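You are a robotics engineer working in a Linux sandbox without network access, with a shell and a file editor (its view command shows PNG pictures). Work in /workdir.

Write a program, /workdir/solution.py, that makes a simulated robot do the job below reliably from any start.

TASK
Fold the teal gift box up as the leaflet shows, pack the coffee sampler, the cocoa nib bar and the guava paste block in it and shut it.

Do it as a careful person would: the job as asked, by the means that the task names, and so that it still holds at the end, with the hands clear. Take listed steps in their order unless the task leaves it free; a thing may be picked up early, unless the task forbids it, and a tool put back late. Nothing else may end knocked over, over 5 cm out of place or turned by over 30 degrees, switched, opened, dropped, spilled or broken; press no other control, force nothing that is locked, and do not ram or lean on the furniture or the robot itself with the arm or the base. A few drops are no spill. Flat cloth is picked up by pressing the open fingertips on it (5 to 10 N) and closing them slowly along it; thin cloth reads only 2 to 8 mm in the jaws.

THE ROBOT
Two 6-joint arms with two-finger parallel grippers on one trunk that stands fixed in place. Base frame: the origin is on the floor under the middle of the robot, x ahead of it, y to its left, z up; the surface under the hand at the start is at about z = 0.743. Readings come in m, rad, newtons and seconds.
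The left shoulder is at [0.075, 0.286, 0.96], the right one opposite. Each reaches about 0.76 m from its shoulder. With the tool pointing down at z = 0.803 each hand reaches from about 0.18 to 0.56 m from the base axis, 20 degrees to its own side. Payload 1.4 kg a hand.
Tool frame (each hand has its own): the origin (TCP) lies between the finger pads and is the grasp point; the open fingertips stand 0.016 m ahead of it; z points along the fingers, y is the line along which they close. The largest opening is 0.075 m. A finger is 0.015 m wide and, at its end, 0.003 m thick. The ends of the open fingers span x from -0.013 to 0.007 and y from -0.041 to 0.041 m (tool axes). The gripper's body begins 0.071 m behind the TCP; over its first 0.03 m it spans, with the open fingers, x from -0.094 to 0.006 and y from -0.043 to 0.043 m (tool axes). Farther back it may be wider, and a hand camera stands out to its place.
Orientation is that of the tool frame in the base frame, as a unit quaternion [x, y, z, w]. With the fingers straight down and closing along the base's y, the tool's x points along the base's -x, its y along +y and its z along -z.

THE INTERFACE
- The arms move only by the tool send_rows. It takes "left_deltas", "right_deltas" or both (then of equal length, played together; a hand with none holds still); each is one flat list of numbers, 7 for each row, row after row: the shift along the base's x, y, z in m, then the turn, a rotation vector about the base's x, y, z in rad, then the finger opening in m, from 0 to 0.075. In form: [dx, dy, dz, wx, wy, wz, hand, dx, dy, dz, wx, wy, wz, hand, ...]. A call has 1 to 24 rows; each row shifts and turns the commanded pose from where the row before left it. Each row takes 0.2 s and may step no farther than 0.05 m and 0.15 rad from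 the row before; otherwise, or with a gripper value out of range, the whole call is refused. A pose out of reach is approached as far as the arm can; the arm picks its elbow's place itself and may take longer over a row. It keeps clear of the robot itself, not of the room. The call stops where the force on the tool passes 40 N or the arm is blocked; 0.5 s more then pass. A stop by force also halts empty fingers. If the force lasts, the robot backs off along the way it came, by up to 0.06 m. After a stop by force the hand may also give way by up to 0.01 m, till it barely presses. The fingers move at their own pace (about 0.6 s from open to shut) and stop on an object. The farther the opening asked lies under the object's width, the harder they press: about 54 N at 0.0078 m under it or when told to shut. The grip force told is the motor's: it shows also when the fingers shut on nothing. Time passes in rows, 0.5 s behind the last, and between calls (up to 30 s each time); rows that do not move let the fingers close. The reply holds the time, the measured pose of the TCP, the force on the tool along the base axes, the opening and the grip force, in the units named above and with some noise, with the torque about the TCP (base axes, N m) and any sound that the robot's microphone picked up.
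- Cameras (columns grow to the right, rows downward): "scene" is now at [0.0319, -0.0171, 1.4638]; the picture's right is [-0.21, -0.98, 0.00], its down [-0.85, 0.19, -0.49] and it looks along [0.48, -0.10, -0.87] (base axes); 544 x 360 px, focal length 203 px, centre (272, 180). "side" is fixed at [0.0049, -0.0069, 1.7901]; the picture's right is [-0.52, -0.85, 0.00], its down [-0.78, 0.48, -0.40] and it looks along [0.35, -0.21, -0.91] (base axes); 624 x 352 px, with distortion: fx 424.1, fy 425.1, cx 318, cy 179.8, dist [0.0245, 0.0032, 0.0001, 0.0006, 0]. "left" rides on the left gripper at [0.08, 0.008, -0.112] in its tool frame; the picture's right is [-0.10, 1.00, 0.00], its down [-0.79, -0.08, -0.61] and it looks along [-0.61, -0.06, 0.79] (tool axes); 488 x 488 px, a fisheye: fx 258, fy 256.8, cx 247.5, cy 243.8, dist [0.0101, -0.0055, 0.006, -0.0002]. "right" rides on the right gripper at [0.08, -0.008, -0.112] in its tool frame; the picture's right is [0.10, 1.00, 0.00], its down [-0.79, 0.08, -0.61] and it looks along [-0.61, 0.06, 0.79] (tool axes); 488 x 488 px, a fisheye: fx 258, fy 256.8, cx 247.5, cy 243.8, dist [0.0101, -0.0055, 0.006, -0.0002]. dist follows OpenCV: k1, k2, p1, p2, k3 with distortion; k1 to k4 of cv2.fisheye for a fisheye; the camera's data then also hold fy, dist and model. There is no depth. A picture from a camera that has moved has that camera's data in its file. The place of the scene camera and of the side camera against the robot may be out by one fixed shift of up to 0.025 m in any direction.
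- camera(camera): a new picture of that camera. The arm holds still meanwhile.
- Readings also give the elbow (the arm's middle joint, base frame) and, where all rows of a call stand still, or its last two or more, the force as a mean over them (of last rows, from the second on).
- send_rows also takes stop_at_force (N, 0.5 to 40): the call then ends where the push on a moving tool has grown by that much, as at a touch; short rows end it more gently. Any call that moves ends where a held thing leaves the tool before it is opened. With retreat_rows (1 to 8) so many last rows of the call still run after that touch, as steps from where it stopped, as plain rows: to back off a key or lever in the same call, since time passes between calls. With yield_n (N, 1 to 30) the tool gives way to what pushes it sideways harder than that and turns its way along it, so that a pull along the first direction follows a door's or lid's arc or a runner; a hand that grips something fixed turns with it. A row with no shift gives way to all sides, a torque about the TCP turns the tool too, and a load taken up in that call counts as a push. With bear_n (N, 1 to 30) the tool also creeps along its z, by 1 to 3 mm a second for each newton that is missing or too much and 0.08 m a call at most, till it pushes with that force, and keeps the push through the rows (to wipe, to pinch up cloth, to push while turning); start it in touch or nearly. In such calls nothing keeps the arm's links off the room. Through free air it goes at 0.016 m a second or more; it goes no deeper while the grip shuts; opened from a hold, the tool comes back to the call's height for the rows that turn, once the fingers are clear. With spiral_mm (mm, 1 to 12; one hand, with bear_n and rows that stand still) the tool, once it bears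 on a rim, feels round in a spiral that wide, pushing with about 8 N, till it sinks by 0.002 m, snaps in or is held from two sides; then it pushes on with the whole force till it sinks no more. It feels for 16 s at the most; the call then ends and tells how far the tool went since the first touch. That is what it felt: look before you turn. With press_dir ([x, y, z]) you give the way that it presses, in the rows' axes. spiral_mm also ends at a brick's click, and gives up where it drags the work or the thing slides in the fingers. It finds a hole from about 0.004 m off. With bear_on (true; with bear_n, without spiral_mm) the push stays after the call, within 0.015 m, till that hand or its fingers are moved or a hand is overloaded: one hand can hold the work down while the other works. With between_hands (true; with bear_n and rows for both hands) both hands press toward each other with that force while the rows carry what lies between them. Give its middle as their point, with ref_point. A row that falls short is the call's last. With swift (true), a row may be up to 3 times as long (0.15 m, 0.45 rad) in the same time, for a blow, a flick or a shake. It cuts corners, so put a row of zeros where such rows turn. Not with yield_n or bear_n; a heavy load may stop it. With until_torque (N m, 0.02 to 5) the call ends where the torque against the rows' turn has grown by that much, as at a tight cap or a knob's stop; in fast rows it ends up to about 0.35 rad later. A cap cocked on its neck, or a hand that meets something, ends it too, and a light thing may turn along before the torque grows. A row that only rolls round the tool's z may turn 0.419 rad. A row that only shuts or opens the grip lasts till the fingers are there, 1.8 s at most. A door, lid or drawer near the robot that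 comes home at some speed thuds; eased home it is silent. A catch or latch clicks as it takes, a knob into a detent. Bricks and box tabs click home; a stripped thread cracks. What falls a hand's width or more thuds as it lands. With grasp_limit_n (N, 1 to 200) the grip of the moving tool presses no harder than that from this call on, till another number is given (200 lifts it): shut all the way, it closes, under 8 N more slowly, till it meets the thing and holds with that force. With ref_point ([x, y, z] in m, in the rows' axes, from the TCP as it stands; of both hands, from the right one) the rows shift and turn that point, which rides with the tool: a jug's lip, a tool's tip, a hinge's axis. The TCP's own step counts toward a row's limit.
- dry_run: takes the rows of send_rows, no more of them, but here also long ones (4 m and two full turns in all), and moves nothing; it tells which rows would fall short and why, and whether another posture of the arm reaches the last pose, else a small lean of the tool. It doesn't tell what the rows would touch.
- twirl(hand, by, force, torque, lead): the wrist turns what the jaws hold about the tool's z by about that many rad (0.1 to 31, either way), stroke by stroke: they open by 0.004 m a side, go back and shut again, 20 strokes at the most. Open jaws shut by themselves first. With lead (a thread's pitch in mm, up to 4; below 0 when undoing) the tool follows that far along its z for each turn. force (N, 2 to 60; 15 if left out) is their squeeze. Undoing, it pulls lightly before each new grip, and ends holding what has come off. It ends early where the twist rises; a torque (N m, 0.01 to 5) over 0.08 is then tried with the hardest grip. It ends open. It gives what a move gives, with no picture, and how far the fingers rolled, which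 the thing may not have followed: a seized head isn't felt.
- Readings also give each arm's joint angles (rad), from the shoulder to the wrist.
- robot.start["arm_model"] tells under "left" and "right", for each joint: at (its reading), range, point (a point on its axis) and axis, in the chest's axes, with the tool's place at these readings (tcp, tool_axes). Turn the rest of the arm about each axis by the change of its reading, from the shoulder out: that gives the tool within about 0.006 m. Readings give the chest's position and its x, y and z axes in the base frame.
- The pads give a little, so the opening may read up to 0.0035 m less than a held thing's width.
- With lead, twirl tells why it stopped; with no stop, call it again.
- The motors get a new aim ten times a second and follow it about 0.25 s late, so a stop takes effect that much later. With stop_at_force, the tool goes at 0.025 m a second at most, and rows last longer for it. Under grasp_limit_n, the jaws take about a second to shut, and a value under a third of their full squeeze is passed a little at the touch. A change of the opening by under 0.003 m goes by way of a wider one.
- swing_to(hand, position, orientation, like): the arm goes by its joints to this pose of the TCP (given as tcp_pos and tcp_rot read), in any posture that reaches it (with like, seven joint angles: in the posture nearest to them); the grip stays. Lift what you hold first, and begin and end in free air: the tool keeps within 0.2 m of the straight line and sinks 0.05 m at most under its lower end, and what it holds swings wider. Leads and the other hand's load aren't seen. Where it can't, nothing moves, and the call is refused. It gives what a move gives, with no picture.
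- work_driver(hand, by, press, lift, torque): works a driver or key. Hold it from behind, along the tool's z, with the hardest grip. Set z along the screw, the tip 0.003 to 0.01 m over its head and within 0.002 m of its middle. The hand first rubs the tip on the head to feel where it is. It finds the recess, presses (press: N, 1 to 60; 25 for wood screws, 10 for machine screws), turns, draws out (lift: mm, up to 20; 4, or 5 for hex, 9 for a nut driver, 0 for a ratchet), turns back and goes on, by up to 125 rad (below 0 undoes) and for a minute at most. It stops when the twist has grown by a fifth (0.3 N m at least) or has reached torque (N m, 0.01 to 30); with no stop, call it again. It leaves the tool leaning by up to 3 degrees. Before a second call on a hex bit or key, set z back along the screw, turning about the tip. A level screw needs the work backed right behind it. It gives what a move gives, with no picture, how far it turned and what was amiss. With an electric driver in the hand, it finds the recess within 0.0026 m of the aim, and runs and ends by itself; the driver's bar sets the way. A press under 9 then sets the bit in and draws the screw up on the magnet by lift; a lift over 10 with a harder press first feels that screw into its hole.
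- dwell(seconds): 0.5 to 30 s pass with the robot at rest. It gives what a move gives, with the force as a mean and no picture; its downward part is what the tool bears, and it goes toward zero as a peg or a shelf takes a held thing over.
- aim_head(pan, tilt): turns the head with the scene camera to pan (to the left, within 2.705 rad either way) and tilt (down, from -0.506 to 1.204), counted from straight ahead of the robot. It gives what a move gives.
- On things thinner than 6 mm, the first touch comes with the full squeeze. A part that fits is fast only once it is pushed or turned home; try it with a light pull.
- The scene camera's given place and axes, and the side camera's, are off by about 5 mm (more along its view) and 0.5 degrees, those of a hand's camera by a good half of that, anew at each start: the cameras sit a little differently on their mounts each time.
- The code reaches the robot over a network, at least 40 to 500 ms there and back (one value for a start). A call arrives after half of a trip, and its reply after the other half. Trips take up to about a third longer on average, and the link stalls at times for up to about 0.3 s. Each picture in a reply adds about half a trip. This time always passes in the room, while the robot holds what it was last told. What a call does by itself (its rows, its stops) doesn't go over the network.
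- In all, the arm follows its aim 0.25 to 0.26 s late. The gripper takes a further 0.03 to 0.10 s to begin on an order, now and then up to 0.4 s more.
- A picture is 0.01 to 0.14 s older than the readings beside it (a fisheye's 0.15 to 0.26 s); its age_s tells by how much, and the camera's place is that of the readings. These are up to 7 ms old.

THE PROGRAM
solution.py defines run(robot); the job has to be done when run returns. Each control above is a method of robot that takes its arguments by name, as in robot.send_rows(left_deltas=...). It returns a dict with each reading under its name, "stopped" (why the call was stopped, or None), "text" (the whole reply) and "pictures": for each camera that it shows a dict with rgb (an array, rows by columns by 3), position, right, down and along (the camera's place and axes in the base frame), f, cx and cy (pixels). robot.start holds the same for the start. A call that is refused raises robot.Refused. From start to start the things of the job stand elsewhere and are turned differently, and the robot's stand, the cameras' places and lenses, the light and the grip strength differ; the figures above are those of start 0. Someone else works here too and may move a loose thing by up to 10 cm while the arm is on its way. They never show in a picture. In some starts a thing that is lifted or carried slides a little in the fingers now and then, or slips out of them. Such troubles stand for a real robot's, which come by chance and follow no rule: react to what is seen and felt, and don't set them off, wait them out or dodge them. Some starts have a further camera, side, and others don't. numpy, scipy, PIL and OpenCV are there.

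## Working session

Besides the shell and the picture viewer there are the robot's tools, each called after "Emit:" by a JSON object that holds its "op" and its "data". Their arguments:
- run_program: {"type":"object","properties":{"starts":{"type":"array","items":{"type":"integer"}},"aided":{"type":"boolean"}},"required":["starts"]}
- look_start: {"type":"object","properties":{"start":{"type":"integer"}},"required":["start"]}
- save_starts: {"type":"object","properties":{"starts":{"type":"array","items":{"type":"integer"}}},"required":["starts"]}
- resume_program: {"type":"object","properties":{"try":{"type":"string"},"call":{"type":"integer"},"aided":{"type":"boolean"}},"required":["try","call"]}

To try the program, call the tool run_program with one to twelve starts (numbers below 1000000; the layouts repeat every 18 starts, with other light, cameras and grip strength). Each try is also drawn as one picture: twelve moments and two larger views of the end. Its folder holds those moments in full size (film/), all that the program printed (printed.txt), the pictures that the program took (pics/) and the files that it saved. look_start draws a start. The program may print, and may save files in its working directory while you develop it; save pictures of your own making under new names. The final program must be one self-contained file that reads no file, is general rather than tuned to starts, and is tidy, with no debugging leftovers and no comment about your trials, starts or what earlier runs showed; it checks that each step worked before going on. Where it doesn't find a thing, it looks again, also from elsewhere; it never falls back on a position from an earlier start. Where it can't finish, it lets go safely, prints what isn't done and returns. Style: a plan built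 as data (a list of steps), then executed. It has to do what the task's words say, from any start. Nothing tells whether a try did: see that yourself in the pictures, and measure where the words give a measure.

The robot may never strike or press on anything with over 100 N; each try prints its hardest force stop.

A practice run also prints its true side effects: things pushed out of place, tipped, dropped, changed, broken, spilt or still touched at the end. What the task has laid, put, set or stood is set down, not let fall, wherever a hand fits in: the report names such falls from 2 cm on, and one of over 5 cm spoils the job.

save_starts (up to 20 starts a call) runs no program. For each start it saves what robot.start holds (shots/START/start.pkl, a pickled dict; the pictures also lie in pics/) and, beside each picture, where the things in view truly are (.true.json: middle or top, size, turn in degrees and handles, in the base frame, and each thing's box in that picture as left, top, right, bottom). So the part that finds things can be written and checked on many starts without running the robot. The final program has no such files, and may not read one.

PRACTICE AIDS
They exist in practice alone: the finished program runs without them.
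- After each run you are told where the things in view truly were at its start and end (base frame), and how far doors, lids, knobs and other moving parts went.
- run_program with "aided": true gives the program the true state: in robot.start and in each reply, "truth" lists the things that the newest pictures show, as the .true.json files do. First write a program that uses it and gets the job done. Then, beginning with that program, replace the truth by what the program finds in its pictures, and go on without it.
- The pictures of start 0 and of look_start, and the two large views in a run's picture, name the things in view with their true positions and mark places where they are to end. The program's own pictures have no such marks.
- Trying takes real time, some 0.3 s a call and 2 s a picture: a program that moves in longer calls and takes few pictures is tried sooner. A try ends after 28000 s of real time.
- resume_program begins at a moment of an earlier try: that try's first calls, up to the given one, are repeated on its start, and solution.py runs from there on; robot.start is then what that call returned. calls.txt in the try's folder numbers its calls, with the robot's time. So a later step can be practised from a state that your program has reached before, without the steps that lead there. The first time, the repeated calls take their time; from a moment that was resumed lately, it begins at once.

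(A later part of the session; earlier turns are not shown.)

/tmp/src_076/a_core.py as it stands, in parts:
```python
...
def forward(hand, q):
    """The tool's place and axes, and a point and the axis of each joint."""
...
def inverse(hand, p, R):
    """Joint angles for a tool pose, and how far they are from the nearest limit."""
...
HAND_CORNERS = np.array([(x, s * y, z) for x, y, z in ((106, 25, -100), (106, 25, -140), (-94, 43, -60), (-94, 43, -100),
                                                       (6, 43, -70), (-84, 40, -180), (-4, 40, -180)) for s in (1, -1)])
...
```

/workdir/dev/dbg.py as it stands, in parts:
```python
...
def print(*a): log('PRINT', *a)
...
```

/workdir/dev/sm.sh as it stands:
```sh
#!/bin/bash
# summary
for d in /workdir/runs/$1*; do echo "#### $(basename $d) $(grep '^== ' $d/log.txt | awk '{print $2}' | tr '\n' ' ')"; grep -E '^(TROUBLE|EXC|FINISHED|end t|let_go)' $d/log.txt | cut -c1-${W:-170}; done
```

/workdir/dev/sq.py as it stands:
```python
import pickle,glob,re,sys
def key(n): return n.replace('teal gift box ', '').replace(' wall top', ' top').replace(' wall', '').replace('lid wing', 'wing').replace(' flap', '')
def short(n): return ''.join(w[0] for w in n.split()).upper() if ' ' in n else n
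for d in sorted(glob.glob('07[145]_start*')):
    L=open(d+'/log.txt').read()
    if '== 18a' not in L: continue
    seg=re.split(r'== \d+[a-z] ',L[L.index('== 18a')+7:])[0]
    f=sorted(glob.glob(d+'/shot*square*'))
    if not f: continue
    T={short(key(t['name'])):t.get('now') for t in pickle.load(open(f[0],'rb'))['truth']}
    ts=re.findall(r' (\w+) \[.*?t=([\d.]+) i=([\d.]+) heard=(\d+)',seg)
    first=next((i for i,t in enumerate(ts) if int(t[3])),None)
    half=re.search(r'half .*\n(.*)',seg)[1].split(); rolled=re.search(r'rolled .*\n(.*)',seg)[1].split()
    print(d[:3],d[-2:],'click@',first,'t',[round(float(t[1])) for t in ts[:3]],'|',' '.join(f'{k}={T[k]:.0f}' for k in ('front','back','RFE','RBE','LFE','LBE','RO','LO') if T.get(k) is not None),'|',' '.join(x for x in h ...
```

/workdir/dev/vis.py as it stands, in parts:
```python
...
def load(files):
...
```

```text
truly, parts that move: teal gift box front wall turns from 90 (shut) to 0 (open) degrees: 0 at the start, 0 to 146.4 on the way, 91.2 at the end; teal gift box right front ear turns from 90 (shut) to 0 (open) degrees: -0 at the start, -23.5 to 166 on the way, 89.6 at the end; teal gift box right outer wall turns from 90 (shut) to 0 (open) degrees: 0 at the start, -8 to 90.5 on the way, 89.6 at the end; teal gift box right wall top turns from 90 (shut) to 0 (open) degrees: 0 at the start, -0.8 to 97.6 on the way, 87.8 at the end; teal gift box right inner wall turns from 90 (shut) to 0 (open) degrees: 0 at the start, -0.1 to 104.2 on the way, 91.5 at the end; teal gift box left front ear turns from 90 (shut) to 0 (open) degrees: -0 at the start, -23.5 to 171.9 on the way, 89.6 at the end; teal gift box back wall turns from 90 (shut) to 0 (open) degrees: -0 at the start, -0 to 90.7 on the way, 90.3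 at the end; teal gift box right back ear turns from 90 (shut) to 0 (open) degrees: 0 at the start, -8.7 to 154.6 on the way, 89.5 at the end

start 107: the program ran to its end; ended at 1706 s after 846 calls; force stops 0; side effects: none; picture: runs/076_start107/film.png
truly, at the start (base frame, m): teal gift box middle [0.423, -0.043, 0.744], turned -76.0 degrees; coffee sampler middle [0.352, 0.271, 0.753], turned 16.0 degrees; teal gift box inside top [0.427, -0.042, 0.746], turned -76.0 degrees; cocoa nib bar middle [0.508, 0.315, 0.751], turned -70.0 degrees; guava paste block middle [0.431, -0.333, 0.751], turned 58.0 degrees; teal gift box front wall middle [0.332, -0.066, 0.744], turned to 0.0 degrees (shut 90.0, open 0.0); teal gift box right front ear middle [0.362, -0.184, 0.744], turned to -0.0 degrees (shut 90.0, open 0.0); teal gift box right outer wall middle [0.454, -0.17, 0.744], turned to 0.0 degrees (shut 90.0, open 0.0); teal gift box left front ear middle [0.303, 0.053, 0.744], turned to -0.0 degrees (shut 90.0, open 0.0); teal gift box right wall top middle [0.463, -0.205, 0.744], turned to 0.0 degrees (shut 90.0, open 0.0); teal gift box left outer wall middle [0.391, 0.084, 0.744], turned to 0.0 degrees (shut 90.0, open 0.0); teal gift box right inner wall middle [0.472, -0.239, 0.744], turned to 0.0 degrees (shut 90.0, open 0.0); teal gift box back wall middle [0.514, -0.02, 0.744], turned to -0.0 degrees (shut 90.0, open 0.0); teal gift box left wall top middle [0.382, 0.119, 0.744], turned to 0.0 degrees (shut 90.0, open 0.0); teal gift box left inner wall middle [0.374, 0.153, 0.744], turned to 0.0 degrees (shut 90.0, open 0.0); teal gift box right back ear middle [0.542, -0.139, 0.744], turned to 0.0 degrees (shut 90.0,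 open 0.0)
truly, at the end (base frame, m): teal gift box middle [0.383, 0.005, 0.744], turned -89.0 degrees; coffee sampler middle [0.392, 0.058, 0.756], turned 91.0 degrees; teal gift box inside top [0.387, 0.005, 0.746], turned -89.0 degrees; cocoa nib bar middle [0.387, 0.009, 0.754], turned -91.0 degrees; guava paste block middle [0.389, -0.051, 0.754], turned 89.0 degrees; teal gift box left wall top middle [0.381, 0.1, 0.81], turned to 90.3 degrees (shut 90.0, open 0.0); teal gift box right wall top middle [0.385, -0.09, 0.809], turned to 92.3 degrees (shut 90.0, open 0.0); teal gift box left outer wall middle [0.381, 0.103, 0.777], turned to 89.6 degrees (shut 90.0, open 0.0); teal gift box right outer wall middle [0.385, -0.094, 0.777], turned to 89.6 degrees (shut 90.0, open 0.0); teal gift box right front ear middle [0.348, -0.091, 0.778], turned to 89.5 degrees (shut 90.0, open 0.0); teal gift box left front ear middle [0.344, 0.099, 0.778], turned to 89.5 degrees (shut 90.0, open 0.0); teal gift box left inner wall middle [0.381, 0.096, 0.777], turned to 89.0 degrees (shut 90.0, open 0.0); teal gift box left lid wing middle [0.381, 0.091, 0.783], turned to 90.9 degrees (shut 90.0, open 0.0); teal gift box right inner wall middle [0.385, -0.087, 0.777], turned to 87.1 degrees (shut 90.0, open 0.0); teal gift box right lid wing middle [0.385, -0.083, 0.783], turned to 89.3 degrees (shut 90.0, open 0.0); teal gift box left back ear middle [0.414, 0.101, 0.775], turned to 89.6 degrees (shut 90.0, open 0.0)
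truly, parts that move: teal gift box front wall turns from 90 (shut) to 0 (open) degrees: 0 at the start, 0 to 143.9 on the way, 84.8 at the end; teal gift box right front ear turns from 90 (shut) to 0 (open) degrees: -0 at the start, -17 to 170.6 on the way, 89.5 at the end; teal gift box right outer wall turns from 90 (shut) to 0 (open) degrees: 0 at the start, -0.9 to 90.5 on the way, 89.6 at the end; teal gift box left front ear turns from 90 (shut) to 0 (open) degrees: -0 at the start, -17 to 172 on the way, 89.5 at the end; teal gift box right wall top turns from 90 (shut) to 0 (open) degrees: 0 at the start, -0.9 to 97.8 on the way, 92.3 at the end; teal gift box left outer wall turns from 90 (shut) to 0 (open) degrees: 0 at the start, -0.1 to 90.6 on the way, 89.6 at the end; teal gift box right inner wall turns from 90 (shut) to 0 (open) degrees: 0 at the start, -0.3 to 110.2 on the way, 87.1 at the end; teal gift box back wall turns from 90 (shut) to 0 (open) degrees: -0 at the start, -0 to 91.2 on the way, 91.2 at the end
```

```bash
cd /workdir/dev; ./sm.sh 076; cd ../runs; sed -i "s/07\[145\]_start/076_start/" ../dev/sq.py; python3 ../dev/sq.py; for d in 076_start*; do echo -n "$d "; grep -E '^ look' $d/log.txt | tail -1 | cut -c1-160; done
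```

```text
#### 076_start102 0a 1a 2a 3a 4a 4b 5a 6a 6b 7a 7b 7c 8a 8b 9a 9b 9c 10a 11a 12a 13a 14a 15a 16a 17a 18a 19a 20a 21a 21b 22a 23a 24a 25a 26a 27a 
TROUBLE Trouble('the hand missed the cocoa nib bar') ['pack:1078']
FINISHED
end t= 1789.5
#### 076_start104 0a 1a 2a 3a 3b 4a 4b 4c 4d 4e 4f 4g 4h 4i 5a 6a 7a 7b 8a 8b 8c 9a 9b 9c 9d 10a 11a 12a 13a 14a 15a 16a 17a 18a 19a 20a 21a 22a 23a 24a 25a 26a 27a 
TROUBLE Trouble('stopped in row 4 (right hand): the held thing left the tool; the commanded pose is now the  ['set_aside:1041', 'put_down:1020', 'swing:292']
FINISHED
end t= 1631.9
#### 076_start105 0a 1a 2a 3a 4a 4b 5a 6a 7a 7b 8a 8b 9a 9b 9c 9d 10a 11a 12a 13a 14a 15a 16a 17a 18a 19a 20a 20b 21a 22a 23a 24a 25a 26a 27a 
TROUBLE Trouble('the hand missed the coffee sampler') ['pack:1078']
FINISHED
end t= 1535.5
#### 076_start106 0a 1a 4a 5a 6a 6b 7a 7b 8a 8b 9a 9b 9c 9d 10a 11a 12a 13a 14a 15a 16a 17a 18a 19a 20a 21a 22a 22b 23a 23b 23c 23d 24a 24b 25a 25b 25c 25d 
TROUBLE Trouble('the hand missed the front wall') ['carry_by_front:1166']
TROUBLE Trouble('the hand missed the front wall') ['carry_by_front:1166']
TROUBLE Trouble('the hand missed the front wall') ['carry_by_front:1166']
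TROUBLE Trouble('the hand missed the front wall') ['carry_by_front:1166']
TROUBLE Trouble('the left hand cannot reach') ['fold_tuck:1575', 'go:777']
TROUBLE Trouble('stopped in row 4 (left hand): the arm was blocked (hand on something outside); the commande ['drag:1134', 'both:781']
TROUBLE Trouble('stopped in row 4 (left hand): the arm was blocked (hand on something outside); the commande ['drag:1134', 'both:781']
TROUBLE Trouble('stopped in row 4 (left hand): the arm was blocked (hand on something outside); the commande ['drag:1134', 'both:781']
TROUBLE Trouble('the left hand cannot reach') ['fold_tuck:1573', 'go:777']
TROUBLE Trouble('the hand missed the front wall') ['carry_by_front:1166']
TROUBLE Trouble('the left hand cannot reach') ['fold_tuck:1575', 'go:777']
TROUBLE Trouble('the hand missed the lid') []
TROUBLE Trouble('the right hand cannot reach') ['fold_wing:1636', 'take_front_wall:1151', 'swing:292']
TROUBLE Trouble('the right hand cannot reach') ['fold_wing:1636', 'take_front_wall:1151', 'swing:292']
TROUBLE Trouble('the right hand cannot reach') ['fold_wing:1636', 'take_front_wall:1151', 'swing:292']
TROUBLE Trouble('the right hand cannot reach') ['fold_wing:1636', 'take_front_wall:1151', 'swing:292']
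EXC Trouble('it did not work in 4 tries') ['perform:1838']
end t= 2757.9
#### 076_start107 0a 1a 2a 3a 4a 5a 6a 6b 7a 8a 8b 8c 9a 9b 9c 9d 10a 11a 12a 13a 14a 15a 16a 17a 18a 19a 20a 20b 21a 22a 23a 24a 25a 26a 27a 
TROUBLE Trouble('the coffee sampler did not come along') ['pack:1078']
FINISHED
end t= 1705.3
#### 076_start90 0a 1a 2a 4a 5a 6a 7a 8a 8b 8c 9a 9b 9c 9d 10a 10b 11a 12a 13a 14a 15a 16a 17a 18a 19a 20a 21a 22a 23a 24a 25a 26a 27a 
TROUBLE Blocked('stopped in row 2 (left hand): the force on the tool passed its limit at 40 N (the readings  ['front_wall:1266', 'go:777']
FINISHED
end t= 1742.5
#### 076_start91 0a 1a 3a 4a 5a 6a 7a 8a 8b 8c 8d 8e 8f 8g 9a 9b 9c 9d 10a 11a 12a 13a 14a 15a 16a 17a 18a 19a 20a 21a 22a 23a 24a 25a 26a 27a 
FINISHED
end t= 1638.8
#### 076_start94 0a 1a 1b 4a 5a 6a 6b 7a 8a 8b 8c 9a 9b 9c 9d 10a 11a 12a 13a 14a 15a 16a 17a 18a 19a 20a 20b 21a 22a 23a 24a 25a 26a 27a 
TROUBLE Trouble('stopped in row 9 (left hand): the held thing left the tool; the commanded pose is now the m ['set_aside:1041', 'put_down:1020', 'swing:292']
TROUBLE Trouble('the hand missed the coffee sampler') ['pack:1078']
FINISHED
end t= 1623.5
#### 076_start95 0a 1a 2a 3a 4a 5a 6a 7a 8a 8b 9a 9b 9c 9d 9e 9f 10a 11a 12a 13a 14a 15a 16a 17a 18a 19a 20a 21a 22a 23a 24a 25a 26a 27a 
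TROUBLE Blocked('stopped in row 9 (left hand): the force on the tool passed its limit at 40 N (the readings  ['start_front:1242', 'pinch:1208', 'go:777']
TROUBLE Blocked('stopped in row 8 (left hand): the force on the tool passed its limit at 40 N (the readings  ['start_front:1242', 'pinch:1208', 'go:777']
FINISHED
end t= 1586.8
#### 076_start96 0a 3a 4a 5a 6a 6b 7a 8a 9a 9b 9c 9d 9e 10a 11a 12a 13a 14a 15a 16a 17a 18a 18b 18c 18d 18e 19a 20a 21a 22a 23a 24a 25a 26a 27a 
TROUBLE Trouble('the hand missed the front wall') ['carry_by_front:1166']
FINISHED
end t= 2228.4
#### 076_start97 0a 1a 2a 4a 4b 5a 6a 6b 7a 7b 8a 8b 8c 8d 9a 9b 9c 9d 10a 11a 12a 13a 14a 15a 16a 17a 18a 19a 20a 21a 22a 23a 24a 25a 26a 27a 
FINISHED
end t= 1656.3
#### 076_start99 0a 1a 3a 5a 6a 6b 7a 8a 8b 8c 9a 9b 9c 9d 10a 11a 12a 13a 14a 15a 16a 17a 18a 19a 20a 21a 22a 23a 24a 25a 26a 27a 
FINISHED
end t= 1474.9
076 02 click@ 2 t [70, 72, 80] | front=92 back=84 RFE=95 RBE=89 LFE=99 LBE=88 RO=48 LO=46 | RO=90 RT=64 RI=45 | front=90 RFE=94 RBE=90 RO=89 RT=88 RI=60
076 04 click@ 1 t [71, 80, 81] | front=92 back=87 RFE=99 RBE=86 LFE=98 LBE=90 RO=48 LO=47 | RO=87 RT=74 RI=41 | front=87 RFE=89 RBE=89 RO=89 RT=98 RI=51
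076 05 click@ 1 t [72, 80, 80] | front=92 back=88 RFE=97 RBE=87 LFE=95 LBE=89 RO=46 LO=45 | RO=85 RT=66 RI=47 | front=87 RFE=89 RBE=89 RO=89 RT=98 RI=54
076 06 click@ 2 t [76, 78, 80] | front=92 RFE=91 RBE=88 LFE=96 LBE=90 RO=48 LO=47 | RO=83 RT=68 RI=53 | front=89 RFE=90 RBE=89 RO=89 RT=96 RI=60
076 07 click@ 6 t [70, 70, 71] | front=92 RFE=90 RBE=85 LFE=98 LBE=89 RO=47 LO=47 | RO=84 RT=81 RI=35 | front=86 RFE=89 RBE=89 RO=89 RT=98 RI=55
076 90 click@ 12 t [68, 70, 74] | front=92 back=88 RFE=95 RBE=87 LFE=96 LBE=89 RO=46 LO=46 | RO=85 RT=77 RI=35 | RFE=90 RBE=90 RO=89 RT=76 RI=95 RW=32
076 91 click@ 2 t [69, 78, 81] | front=92 RFE=98 RBE=86 LFE=96 LBE=90 RO=47 LO=48 | RO=86 RT=77 RI=34 | front=87 RFE=89 RBE=89 RO=89 RT=97 RI=48
076 94 click@ 1 t [70, 80, 80] | front=92 back=87 RFE=93 RBE=84 LFE=94 LBE=91 RO=45 LO=47 | RO=86 RT=78 RI=37 | front=90 RFE=90 RBE=89 RO=89 RT=98 RI=50
076 95 click@ 1 t [72, 80, 80] | front=92 RFE=96 RBE=84 LFE=94 LBE=90 RO=47 LO=47 | RO=86 RT=83 RI=33 | front=86 RFE=89 RBE=89 RO=89 RT=98 RI=57
076 96 click@ None t [56, 60, 60] | front=92 back=88 RFE=102 RBE=86 LFE=93 LBE=90 RO=46 LO=43 | RO=90 RT=63 RI=32 | RFE=89 RBE=90 RO=89 RT=47 RI=98
076 97 click@ 17 t [68, 69, 71] | front=92 back=89 RFE=99 RBE=87 LFE=96 LBE=90 RO=48 LO=47 | RO=87 RT=78 RI=31 | front=86 RFE=89 RBE=89 RO=88 RT=68 RI=83
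076 99 click@ 2 t [72, 79, 80] | front=92 back=87 RFE=94 RBE=84 LFE=93 LBE=89 RO=46 LO=46 | RO=89 RT=81 RI=26 | RFE=89 RBE=89 RO=89 RT=98 RI=51
076_start102  look (223, 0.81, 910) [381.   2. -89.] err[-0.8  1.1  0.5] lid=89(91) tuck=77
076_start104  look (225, 0.9, 964) [375.   9. -87.] err[-2.7  0.6 -0.4] back=91 lid=90 tuck=85
076_start105  look (220, 0.79, 877) [378.  12. -87.] err[-0.5  2.   0.2] front=88(87) lid=88(91) tuck=76(88) RT=90(82) RI=90(97)
076_start106  look (79, 0.79, 754) [ 356. -111.  -91.] err[ 22.1 -97.5  87.3] front=9(91) back=76 lid=53(-0) tuck=69(1) LW=76(1) RW=27(0)
076_start107  look (206, 0.82, 1015) [380.   2. -89.] err[-0.8 -0.6  0. ] back=91 lid=89 tuck=70
076_start90  look (194, 0.81, 966) [376.  11. -86.] err[-0.6 -0.6  0.2] lid=89(91) tuck=85(88) RT=90(79) RI=90(100)
076_start91  look (172, 0.74, 995) [380.   5. -89.] err[-1.   0.9 -0.2] back=91 lid=89 tuck=73
076_start94  look (240, 0.86, 957) [369.   6. -88.] err[0.1 0.3 0.3] front=87(86) back=91(91) lid=89(91) tuck=72(88) LT=90(82) LI=90(97)
076_start95  look (231, 0.87, 972) [373.   6. -88.] err[-1.5 -0.8  0.2] lid=89(91) tuck=73(88) LW=98(90) RT=90(84) RI=90(96)
076_start96  look (178, 0.86, 971) [369.  15. -86.] err[-0.5  0.3  0.1] lid=90(91) tuck=84(88)
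076_start97  look (237, 0.83, 990) [378.  11. -89.] err[-0.4  0.2 -0.3] lid=89(91) tuck=71 RT=90(81) RI=90(98)
076_start99  look (218, 0.86, 897) [378.  18. -84.] err[-1.3  0.8 -0.2] lid=90(91) tuck=81(88)
```

```bash
cd /workdir/runs; awk '/^== 19a/{p=1} /^== 23b/{p=0} p' 076_start106/log.txt | grep -v -E 'palm|squeezed|margin' | cut -c1-210 | head -90; ls 076_start106 | grep -E 'shot.*(22|23a|exc|over)' | head -50 | tr '\n' ' '
```

```text
== 19a roll the left side wall over the ears call 486 t=1129
  494 front wall r[ 43 -61  42] g2 F[ 0  0 -1] box[411   1 -86] RI=88 RT=91
  499 raised l[ 94 -11  87] g0 F[-3 -1 -3] box[410   1 -86] LO=89
  500 spread l[119  -2  59] g53 F[-2 -1  5] box[410   1 -86] LI=47 LT=14
      front=91 LFE=95 LBE=92 LO=90 LT=14 LI=47 LW=1
  501 half l[98 -6 49] g39 F[-5 -5  4] box[410   1 -86] LI=54 LT=58
      front=91 LFE=95 LBE=90 LO=90 LT=58 LI=54
  503 rolled l[ 99 -12  27] g35 F[-3 -3  2] box[410   1 -86] LFE=91 LT=96
      front=91 LFE=91 LBE=89 LO=89 LT=96 LI=54
  !508 t=1179 heard: click, click
  512 open [88. 17. 11.] g26.2 gf0.1 F[-5. -2. 33.] t=90.8 i=88.6 heard=4
  513 eased [86. 25. 19.] g26.2 gf0.3 F[-3. -1.  1.] t=90.8 i=88.6 heard=4
 look (306, 0.89, 1329) [414.  -4. -88.] err[-0.3 -0.7 -0.4] LFE=90(90) LO=90(90) LT=90(91) LI=90(89)
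== 20a pack the coffee sampler call 520 t=1203
  !521 t=1203 every row is in reach
  !522 t=1203 every row is in reach
  spot coffe 0.92 [408. 373. 270.] true[405 376  10 -90]
  532 grip l[377   2   6] g45 F[-1  1  0] box[414  -3 -87] LI=89 LT=91
  538 over -4 l[42  1 79] g45 F[-3 -5 -1] box[414  -3 -87] 
  540 down l[44  3 14] g45 F[2 1 1] box[414  -3 -87] 
  spot coffe 0.87 [419.  43. 274.] true[421  44  13 -85]
 look (322, 0.87, 1169) [414.  -4. -88.] err[-0.6 -0.4 -0.4] 
== 21a pack the cocoa nib bar call 550 t=1251
  !551 t=1251 every row is in reach
  !552 t=1251 every row is in reach
  spot cocoa 0.93 [616. 267. 242.] true[ 613  272    8 -118]
  562 grip l[264 210   5] g40 F[0 4 1] box[414  -3 -87] 
  570 over 2 l[-15  -1  74] g39 F[ 0 -1 -3] box[414  -3 -87] 
  575 down l[-9  3  7] g39 F[ 1 -1  2] box[414  -3 -87] 
  spot cocoa 0.89 [416.  -9. 272.] true[418  -9  11 -89]
 look (319, 0.86, 995) [414.  -4. -88.] err[-0.6 -0.5 -0.4] tuck=5(-0)
== 22a pack the guava paste block call 585 t=1307
  !586 t=1307 every row is in reach
  !587 t=1307 every row is in reach
  spot guava 0.92 [ 608. -257.  192.] true[ 608 -264    8 -167]
  600 grip r[257 185   7] g42 F[0 1 1] box[ 417   44 -106] tilt86 z0.806 RW=1
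  607 over -1 r[52 -1 76] g42 F[ 3 -4  0] box[ 441   85 -112] tilt86 z0.806 
  611 down r[48  7 13] g42 F[ 3 -2  4] box[ 460  112 -115] tilt86 z0.806 
  spot guava 0.72 [430. -56. 262.] true[434 -56   8 -96]
  spot guava 0.68 [430. -56. 262.] true[434 -56   8 -96]
 look (40, 0.71, 366) [486.  64. -89.] err[ 22.9 -54.2  27.2] back=100(86) lid=10
== 22b pack the guava paste block call 623 t=1369
-- bring [385.   0. -90.]
  629 front wall r[ 44 -65  34] g0 F[ 1  0 -1] box[ 476  148 -118] tilt87 z0.806 
PRINT   trouble: the hand missed the front wall
TROUBLE Trouble('the hand missed the front wall') ['carry_by_front:1166']
  629 exc l[233 -89 170] g75 F[ 0 -2 -1] box[ 476  148 -118] tilt87 z0.806 
  630 exc r[ 44 -65  34] g0 F[ 1  0 -1] box[ 476  148 -118] tilt87 z0.806 
 look (64, 0.83, 377) [494. 123. -92.] err[ 18.2 -24.9  26.1] back=99(87) lid=17 LW=-7 RW=-3(1)
-- bring [385.   0. -90.]
 look (40, 0.73, 375) [423. -33. -89.] err[ 64.1 -48.6  32.4] back=98(87)
  spot guava 0.4 [458. -99. 222.] true[ 338 -127    8 -146]
  spot guava 0.45 [450.  19. 219.] true[ 338 -127    8 -146]
survey [('guava', 0.8, False, 'true[ 338 -127    8 -146]')]
survey [('guava', 0.83, array([ 334., -127.,  212.]), 'true[ 338 -127    8 -146]')]
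survey [('guava', 0.83, array([ 334., -127.,  212.]), 'true[ 338 -127    8 -146]')]
survey [('guava', 0.83, array([ 334., -127.,  212.]), 'true[ 338 -127    8 -146]')]
survey [('guava', 0.83, array([ 334., -127.,  212.]), 'true[ 338 -127    8 -146]')]
  !682 t=1480 every row is in reach
  !683 t=1480 every row is in reach
  spot guava 0.6 [ 279. -324.  291.] true[ 330 -129    8 -155]
survey [('guava', 0.83, array([ 322., -130.,  196.]), 'true[ 326 -130    8 -161]')]
survey [('guava', 0.83, array([ 322., -130.,  196.]), 'true[ 326 -130    8 -161]')]
survey [('guava', 0.83, array([ 322., -130.,  196.]), 'true[ 326 -130    8 -161]')]
survey [('guava', 0.83, array([ 322., -130.,  196.]), 'true[ 326 -130    8 -161]')]
survey [('guava', 0.84, array([ 322., -130.,  196.]), 'true[ 326 -130    8 -161]')]
  !707 t=1526 every row is in reach
  spot guava 0.81 [ 324. -132.  196.] true[ 326 -130    8 -161]
  715 grip r[100 -97   5] g42 F[1 2 4] box[ 342   29 -126] tilt86 z0.808 RI=91 RT=88
  723 over 0 r[51  3 76] g42 F[-2  6  1] box[ 419   43 -160] tilt88 z0.806 
  728 down r[47  9 25] g42 F[-2  2  7] box[ 419   46 -160] tilt87 z0.806 
  spot guava 0.92 [430. -92. 105.] true[434 -92  11 105]
 look (46, 0.59, 386) [429. -21. -95.] err[ 13.2 -77.   69.4] back=93(85) lid=14(-0) tuck=9(1)
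== 23a fold the tuck call 738 t=1585
-- bring [347.   0. -90.]
  743 front wall r[ 39 -59  40] g0 F[ 2 -2  1] box[ 416   56 -164] tilt85 z0.806 
PRINT   trouble: the hand missed the front wall
TROUBLE Trouble('the hand missed the front wall') ['carry_by_front:1166']
  743 exc l[285 -53 169] g75 F[-1 -2 -1] box[ 416   56 -164] tilt85 z0.806 
  744 exc r[ 39 -59  40] g0 F[ 2 -2  1] box[ 416   56 -164] tilt85 z0.806 
 look (57, 0.77, 444) [416. -35. -87.] err[ -0.4 -90.5  77.3] front=77(91) back=90(85) lid=11(-0) tuck=12(1) LW=-13 RW=-6(0)
-- bring [347.   0. -90.]
  765 front wall l[ 40 -69  39] g0 F[-3 -2  1] box[ 413   20 -149] tilt90 z0.806 back=90
PRINT   trouble: the hand missed the front wall
TROUBLE Trouble('the hand missed the front wall') ['carry_by_front:1166']
  765 exc l[ 40 -69  39] g0 F[-3 -2  1] box[ 413   20 -149] tilt90 z0.806 
  766 exc r[286 -20 170] g75 F[-1 -3 -2] box[ 413   20 -149] tilt90 z0.806 
 look (56, 0.72, 524) [418. -79. -85.] err[  5.2 -99.2  64.6] front=76(91) lid=21 tuck=16(1) RW=-10(0)
-- bring [347.   0. -90.]
  788 front wall l[ 38 -69  39] g0 F[-5 -2  1] box[ 415   -7 -136] tilt90 z0.806 
shot022_5a_left.pkl shot095_over_left.pkl shot101_over_left.pkl shot106_22a_right.pkl shot107_over_right.pkl shot108_22a_right.pkl shot109_22a_right.pkl shot110_22a_left.pkl shot111_22a_right.pkl shot112_22a_scene.pkl shot113_exc_left.pkl shot114_exc_right.pkl shot115_exc_scene.pkl shot116_22b_left.pkl shot117_22b_right.pkl shot118_22b_scene.pkl shot119_22b_left.pkl shot120_22b_right.pkl shot121_22b_scene.pkl shot122_22b_left.pkl shot123_22b_left.pkl shot124_22b_left.pkl shot125_22b_right.pkl shot126_22b_scene.pkl shot127_22b_left.pkl shot128_22b_right.pkl shot129_22b_scene.pkl shot130_22b_left.pkl shot131_22b_right.pkl shot132_22b_scene.pkl shot133_22b_left.pkl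 shot134_22b_right.pkl shot135_22b_scene.pkl shot136_22b_left.pkl shot137_22b_right.pkl shot138_22b_scene.pkl shot139_22b_right.pkl shot140_22b_left.pkl shot141_22b_right.pkl shot142_22b_scene.pkl shot143_22b_left.pkl shot144_22b_right.pkl shot145_22b_scene.pkl shot146_22b_left.pkl shot147_22b_right.pkl shot148_22b_scene.pkl shot149_22b_left.pkl shot150_22b_right.pkl shot151_22b_scene.pkl shot152_22b_left.pkl 
```

```bash
cd /workdir/runs; awk '/^== 18a/{p=1} /^== 19a/{p=0} p' 076_start96/log.txt | grep -v -E 'palm1|palm25' | cut -c1-170 | head -120
```

```text
== 18a roll the right side wall over the ears call 445 t=1065
  450 front wall r[ 41 -69  39] g2 F[ 1 -1  1] box[424  -2 -91] front=79 RBE=86 RI=14 RO=49 RT=1
  461 ear l[92 38 42] g2 F[-2 -3  4] box[424   0 -89] front=89 LO=43
  466 square l[93 27 32] g2 F[ 3  1 10] box[426  -1 -89] back=88 front=92 RO=46
  467 square r[ 43 -57  39] g3 F[ 2 -8  5] box[426  -1 -89] 
  470 back off r[ 42 -61  39] g3 F[ 0 -1  5] box[424  -2 -90] front=88 LBE=90
      front=88 back=88 RFE=102 RBE=86 RO=45
  475 raised r[ 95 -13  85] g0 F[ 4 -3 -2] box[424  -1 -90] RBE=90 RO=90
  476 spread r[123  -7  57] g54 F[ 5 -6  5] box[420   8 -93] LBE=94 RI=28 RT=16
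      RFE=102 RBE=92 RO=90 RT=16 RI=28 RW=-0
  477 half r[98 -7 57] g39 F[ 6 -5  9] box[420   8 -93] RBE=93 RI=32 RT=63
      RFE=102 RBE=93 RO=90 RT=63 RI=32 RW=-0
  479 rolled r[92 -6 35] g35 F[ 2 -2  4] box[420   8 -93] RBE=90 RFE=89 RI=98 RT=47
      RFE=89 RBE=90 RO=89 RT=47 RI=98
  !481 t=1142 stopped in row 3 (right hand): the held thing left the tool; the commanded pose is now the measured one
  483 squeezed [91. 29. 32.] g8.4 gf58.5 F[0. 1. 2.] t=56.3 i=123.0 heard=0
  486 palm21 [92. 25. 14.] g9.7 gf13.1 F[-6. -4. 29.] t=61.6 i=118.1 heard=0
  487 loosened l[97 16 15] g13 F[1 3 1] box[435   2 -85] front=83 LBE=86 LFE=87 LO=22 RI=118 RT=62
      front=83 RFE=90 RBE=90 RO=90 RT=62 RI=118
  489 palm24 [93. 23. 12.] g9.9 gf8.2 F[-6. -2. 31.] t=63.8 i=116.0 heard=0
  491 open [87. 23. 10.] g25.8 gf0.0 F[-3.  2. 30.] t=78.5 i=85.3 heard=0
  492 eased [86. 30. 23.] g25.8 gf0.2 F[ 1.  2. -0.] t=73.8 i=91.7 heard=0
  494 squeezed [90. 24. 24.] g8.5 gf59.4 F[ 2.  5. -1.] t=68.5 i=111.5 heard=0
  497 palm21 [91. 21. 12.] g9.0 gf15.7 F[-8. -2. 29.] t=70.4 i=109.7 heard=0
  498 loosened l[97 15 14] g13 F[1 2 1] box[441   5 -88] LO=29 RI=109 RT=71
      front=83 RFE=90 RBE=90 RO=90 RT=71 RI=109
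  500 palm24 [92. 19.  9.] g9.2 gf7.5 F[-8. -1. 31.] t=72.4 i=107.8 heard=0
  !502 t=1176 stopped in row 2 (right hand): the force on the tool passed its limit at 40 N (the readings are from after the
  503 eased [91. 24. 15.] g26.0 gf0.1 F[-2.  2.  3.] t=72.5 i=106.6 heard=0
  505 squeezed [93. 20. 14.] g8.6 gf59.0 F[2. 4. 0.] t=70.9 i=109.2 heard=0
  !508 t=1186 stopped in row 2 (right hand): the force on the tool passed its limit at 40 N (the readings are from after the
  509 eased [92. 22. 15.] g25.8 gf0.8 F[-2. -0.  4.] t=63.8 i=105.4 heard=0
 look (457, 0.92, 1920) [406. -18. -99.] err[1.1 1.5 0.4] back=79 LFE=90(75) LO=35(26) LT=-8(1) LI=18(24) RFE=106(86) RO=41(40) RT=41(32) RI=46(55)
== 18b roll the right side wall over the ears call 518 t=1205
-- bring [415.   0. -90.]
  523 front wall l[ 41 -65  40] g2 F[-1 -1  1] box[407 -19 -98] back=79 front=80 LBE=70 LFE=75 RFE=86
 look (444, 0.88, 1942) [415.   0. -90.] err[-0.4  1.2  0.2] LFE=90(75) LBE=91(70) LO=34(27) LT=-6(1) RFE=106(86) RT=41(32) RI=45(55)
  537 front wall r[ 42 -67  38] g2 F[ 2 -2  1] box[416  -2 -90] RBE=86 RI=55 RO=41 RT=32
  544 raised l[ 96 -12  84] g0 F[-1  2 -3] box[416  -2 -90] LBE=89 LFE=89 LO=87
 look (473, 0.88, 1885) [415.  -3. -90.] err[ 0.6 -0.5  0.2] LO=50(48) LT=-4(1) RFE=106(86) RT=42(32) RI=46(55)
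== 18c roll the right side wall over the ears call 552 t=1288
  559 front wall r[ 42 -67  39] g2 F[ 3 -3  2] box[417  -2 -90] back=75
  566 ear l[93 34 38] g2 F[-5 -7  5] box[416  -1 -90] front=90 LO=47
  571 square l[94 26 29] g2 F[-1 -1 12] box[417  -2 -90] tilt1 z0.746 
  572 square r[ 44 -58  40] g2 F[ 3 -7  6] box[417  -2 -89] tilt1 z0.746 
  577 back off r[ 44 -60  41] g2 F[-3  6 -1] box[418  -2 -89] tilt1 z0.745 back=90 front=85
      front=85 back=90 RFE=88 RO=41 RI=55
  581 spread r[ 98 -14  54] g48 F[ 5 -5 -2] box[417  -1 -90] RBE=89 RI=65 RO=86 RT=38
      RFE=88 RBE=89 RO=86 RT=38 RI=65
  582 half r[100 -12  47] g40 F[ 4 -6  5] box[417  -1 -90] RI=86 RT=34
      RFE=88 RBE=89 RO=85 RT=34 RI=86
  584 rolled r[ 97 -13  28] g35 F[ 3 -3  4] box[417  -1 -90] front=79 RFE=89 RI=104 RO=89 RT=46
      front=79 RFE=89 RBE=90 RO=89 RT=46 RI=104
  587 squeezed [94. 21. 23.] g8.8 gf59.1 F[-2.  0.  2.] t=56.8 i=122.7 heard=0
  590 palm21 [94. 18.  9.] g9.6 gf12.7 F[-6. -3. 26.] t=61.1 i=118.5 heard=0
  591 loosened l[98 16 16] g13 F[-1 -1  0] box[429  -2 -84] front=82 LFE=84 LO=24 RI=118 RT=61
      front=82 RFE=90 RBE=90 RO=90 RT=61 RI=118
  593 palm24 [95. 16.  7.] g9.8 gf7.1 F[-5. -1. 28.] t=61.3 i=118.4 heard=0
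  595 open [91. 15.  4.] g25.8 gf0.1 F[-1.  2. 28.] t=60.3 i=106.1 heard=0
  596 eased [89. 24. 17.] g25.8 gf0.0 F[-2.  1. -0.] t=60.0 i=106.2 heard=0
  598 squeezed [92. 22. 20.] g8.3 gf59.2 F[1. 4. 0.] t=63.4 i=116.4 heard=0
  601 palm21 [93. 17.  6.] g9.0 gf12.2 F[-5. -2. 29.] t=63.6 i=116.2 heard=0
  602 loosened l[97 17 17] g13 F[-1  1  1] box[436   0 -88] LO=31
      front=83 RFE=90 RBE=90 RO=90 RT=64 RI=116
  604 palm24 [94. 14.  4.] g9.0 gf6.8 F[-4. -1. 31.] t=63.7 i=116.1 heard=0
  606 open [88. 15.  4.] g26.1 gf0.0 F[-2.  2. 31.] t=63.4 i=101.0 heard=0
  607 eased [86. 24. 16.] g26.0 gf0.0 F[ 0.  3. -0.] t=63.0 i=101.9 heard=0
  609 squeezed [91. 23. 19.] g8.4 gf58.6 F[2. 4. 0.] t=64.9 i=115.0 heard=0
  612 palm21 [94. 13.  4.] g9.0 gf12.8 F[-4. -1. 31.] t=64.9 i=114.9 heard=0
  613 loosened l[97 16 17] g13 F[0 0 0] box[435   0 -88] LFE=88 RI=115 RT=65
      front=83 RFE=90 RBE=90 RO=90 RT=65 RI=115
  615 palm24 [94. 13.  3.] g9.1 gf6.9 F[-5. -3. 33.] t=64.9 i=115.0 heard=0
  617 open [86. 13.  3.] g26.2 gf0.2 F[-4.  2. 32.] t=63.8 i=100.7 heard=0
  618 eased [88. 24. 16.] g26.1 gf0.2 F[-0.  2. -2.] t=63.0 i=103.3 heard=0
 look (370, 0.87, 1757) [385. -17. -86.] err[ 0.6  2.4 -0.2] back=79 LFE=91(74) LBE=91(70) LO=39(30) LT=-8(1) LI=18(23) RFE=106(86) RO=50(52) RT=50(39) RI=61(71)
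== 18d roll the right side wall over the ears call 625 t=1433
-- bring [415.   0. -90.]
  631 front wall l[ 42 -70  38] g2 F[1 0 2] box[384 -20 -86] back=79 front=77 LBE=70 LFE=74 RFE=86 RI=71
 look (417, 0.88, 1770) [410.  -3. -90.] err[-0.   0.5  0.3] LFE=92(74) LBE=91(70) LO=37(30) LT=-7(1) RFE=105(86) RT=50(39) RI=61(71)
  645 front wall r[ 42 -69  39] g2 F[ 1 -2  0] box[411  -4 -89] RBE=86 RO=52 RT=42
  651 raised l[ 97 -12  84] g0 F[-2 -1 -4] box[411  -4 -90] front=82 LBE=89 LFE=89 LO=87
 look (444, 0.9, 1754) [411.  -4. -90.] err[ 0.3 -0.8  0.4] LO=51(48) LT=-5(1) RFE=105(88) RO=46(45) RT=51(41) RI=62(71)
== 18e roll the right side wall over the ears call 659 t=1516
  666 front wall r[ 43 -70  38] g2 F[-1  5  0] box[411  -4 -90] back=76 front=77 RO=45
  672 ear l[94 33 39] g2 F[0 2 2] box[408  -2 -89] front=90 LO=48 RO=43
  676 square l[94 25 30] g2 F[-2 -4 16] box[409  -2 -89] tilt1 z0.745 
  677 square r[ 45 -61  38] g3 F[ 3 -9  7] box[409  -2 -89] tilt1 z0.745 
  682 back off r[ 44 -63  38] g2 F[-5  4 -2] box[410  -2 -89] back=90 front=86
      front=86 back=90 RFE=88 RO=42 RI=72
  686 spread r[ 97 -11  55] g48 F[ 2 -1 -2] box[411  -2 -89] RBE=89 RFE=89 RI=67 RO=88 RT=38
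      RFE=89 RBE=89 RO=88 RT=38 RI=67
  687 half r[103 -11  47] g39 F[ 3 -3  4] box[411  -2 -89] RFE=93 RI=89 RO=82 RT=35
      RFE=93 RBE=89 RO=82 RT=35 RI=89
  689 rolled r[103 -17  23] g35 F[ 3 -3  2] box[411  -3 -89] RFE=89 RI=101 RO=88 RT=57
      front=87 RFE=89 RBE=90 RO=88 RT=57 RI=101
  692 squeezed [93. 28. 25.] g8.2 gf58.9 F[2. 4. 0.] t=63.9 i=116.0 heard=0
  695 palm21 [94. 23. 14.] g8.9 gf13.5 F[-6. -1. 29.] t=73.0 i=107.2 heard=0
  !696 t=1598 heard: click, click
  696 loosened l[96 18 18] g13 F[ 0 -2  2] box[411  -3 -88] LFE=84 LO=38 RT=80
      back=90 RFE=90 RBE=90 RO=90 RT=80 RI=100
  698 palm24 [95. 20. 11.] g9.0 gf7.3 F[-6. -0. 30.] t=82.3 i=98.0 heard=2
  700 open [89. 20.  9.] g26.0 gf0.1 F[-2.  4. 29.] t=90.5 i=89.9 heard=2
  701 eased [87. 29. 22.] g26.1 gf0.0 F[-1.  1. -0.] t=89.5 i=89.9 heard=2
 look (400, 0.86, 1595) [408.   4. -86.] err[-0.6  1.   0.1] front=88(87) back=89 LFE=91(84) LO=43(37) LT=-7(1) RFE=90(90) RO=90(90) RT=90(90) RI=90(90)
```

```bash
cd /workdir/dev; python3 v.py 076_start106 3 1.0 105-107 112; cat > clr.py <<'P'
import sys,pickle,glob,os,numpy as np
SRC=''.join(open(f).read() for f in sorted(glob.glob('/workdir/src/*.py')))+open('/workdir/dev/dbg.py').read()
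exec(SRC)
import builtins; print=builtins.print
r=pickle.load(open(glob.glob('/workdir/runs/076_start106/shot106*')[0],'rb'))
p=np.array(r['right_tcp_pos'])*1e3; R=Rotation.from_quat(r['right_tcp_rot']).as_matrix()
q=inverse('right',p,R)[0]; print(p,R,forward('right',q)[2]-[0,0,743],(p+HAND_CORNERS@R.T)-[0,0,743],sep='\n')
print([ (t['name'],t['centre'],t.get('tilt'),t.get('yaw')) for t in r['truth'] if t['name']=='teal gift box'])
P
python3 clr.py; sed -n 1,75p ../src/b_see.py
```

```text
[ 597.9 -230.7  875.6]
[[-0.3  0.9  0.3]
 [ 0.7  0.4 -0.6]
 [-0.6  0.  -0.8]]
[[  60.  -300.   217. ]
 [  79.4 -295.   217. ]
 [ 306.6 -235.8  337.7]
 [ 549.5 -172.6  362.2]
 [ 562.5 -169.2  289.3]
 [ 562.5 -169.2  289.3]]
[[ 559.4  -88.4  144.5]
 [ 514.  -109.4  142.4]
 [ 547.7  -66.1  175.5]
 [ 502.3  -87.   173.4]
 [ 647.7 -246.5  240.1]
 [ 569.7 -282.4  236.6]
 [ 636.  -224.1  271.1]
 [ 557.9 -260.1  267.6]
 [ 614.6 -169.3  184.9]
 [ 536.6 -205.2  181.4]
 [ 606.8 -173.5  326.8]
 [ 534.2 -206.9  323.5]
 [ 582.7 -116.2  276.4]
 [ 510.1 -149.7  273.1]]
[('teal gift box', [0.414, 0.008, 0.758], 13, -86.0)]


# ---------------------------------------------------------------- cameras

class View:
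    """A picture with the place and axes of its camera; pose gives these for a state of the estimate."""

    def __init__(self, data, pose, state):
        self.lens = {key: data.get(key) for key in ('f', 'fy', 'cx', 'cy', 'dist', 'model')}
        self.pose = pose
        self.at, self.axes = pose(state)
        self.rgb = cv2.GaussianBlur(np.asarray(data['rgb'], np.float32), (0, 0), 0.7)
        red, green, blue = self.rgb.transpose(2, 0, 1)
        self.teal = (np.minimum(green, blue) - red) / (red + green + blue + 30)
        self.votes = np.clip(self.teal / 0.03 - 1.5, 0, 1) - np.clip(-self.teal / 0.03 - 1, 0, 1)

    def project(self, points, change=np.zeros(6)):
        q = (points - self.at - change[:3]) @ turn(change[3:]) @ self.axes
        lens = self.lens
        if lens['model'] == 'fisheye':
            r = np.hypot(q[..., 0], q[..., 1]) + 1e-9
            angle = np.arctan2(r, q[..., 2])
            bounded = np.minimum(angle, 1.6) ** 2
            xy = q[..., :2] * (angle * np.polyval([*lens['dist'][::-1], 1], bounded) / r)[..., None]
        else:
            xy = q[..., :2] / np.maximum(q[..., 2:], 1)
        return xy * [lens['f'], lens['fy'] or lens['f']] + [lens['cx'], lens['cy']]

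    def sample(self, image, pixels):
        """An image of this view's size at an array of rows of pixels; 0 beyond its border."""
        return cv2.remap(image, np.float32(pixels), None, cv2.INTER_LINEAR)


# ---------------------------------------------------------------- the blank

# The box's frame: the origin is on the table under the middle of the base, X runs to the right,
# Y towards the lid and Z up.

def oblong(x0, x1, y0, y1):
    return [(x0, y0), (x1, y0), (x1, y1), (x0, y1)]


def make_panels():
    """Each panel's parent, a point and the axis of its crease, and its outline in the flat blank."""
    tuck = [(81, 247), (81, 286), (78.5, 295), (72, 301.5), (63, 304)]
    ear = [(96, 64), (147, 64), (150, 67), (150, 107.5), (126, 122), (96, 124)]
    wing = [(88, 128.5), (99, 131.5), (110, 137.5), (120, 147), (128, 157), (141, 179), (141, 219), (88, 238)]
    panels = {'base': (None, None, None, oblong(-97, 97, -60.5, 60.5)),
              'front': ('base', (0, -61.5), (-1, 0, 0), oblong(-94, 94, -125.3, -62.5)),
              'back': ('base', (0, 61.5), (1, 0, 0), oblong(-94, 94, 62.5, 125.6)),
              'lid': ('back', (0, 126.6), (1, 0, 0), oblong(-86.3, 86.3, 127.6, 245.1)),
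              'tuck': ('lid', (0, 246.1), (1, 0, 0), tuck + [(-x, y) for x, y in tuck[::-1]])}
    for hand, s in SIDE.items():
        for name, parent, crease, outline in (
                ('front ear', 'front', 95, [(x, -y) for x, y in ear[::-1]]), ('back ear', 'back', 95, ear),
                ('wing', 'lid', 87.2, wing), ('outer', 'base', 98.1, oblong(99, 162.2, -62.5, 62.5)),
                ('top', f'{hand} outer', 163.2, oblong(164, 169.2, -58.7, 58.7)),
                ('inner', f'{hand} top', 170, [(171, -58.7), (230, -56), (230, 56), (171, 58.7)])):
            panels[f'{hand} {name}'] = (parent, (s * crease, 0), (0, -s, 0), [(s * x, y) for x, y in outline[::s]])
    return panels


PANELS = make_panels()
FOLDS = list(PANELS)[1:]
FOLD_RANGE = np.array([{'front': (-2, 110), 'back': (-2, 110), 'lid': (-20, 91), 'outer': (-2, 95)}.get(
    name.split()[-1], (-20, 120)) for name in FOLDS]).T


def folded(folds):
    """For each panel, the turn and the shift that take its flat points (Z = 0 in the card's middle) to the box's frame."""
    frames = {'base': (np.eye(3), np.array([0, 0, 1.5]))}
    for name in FOLDS:
        parent, crease, axis, _ = PANELS[name]
        (R, t), bend = frames[parent], turn(np.radians(folds[name]) * np.array(axis))
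        frames[name] = (R @ bend, t + R @ (np.eye(3) - bend) @ [*crease, 0])
```

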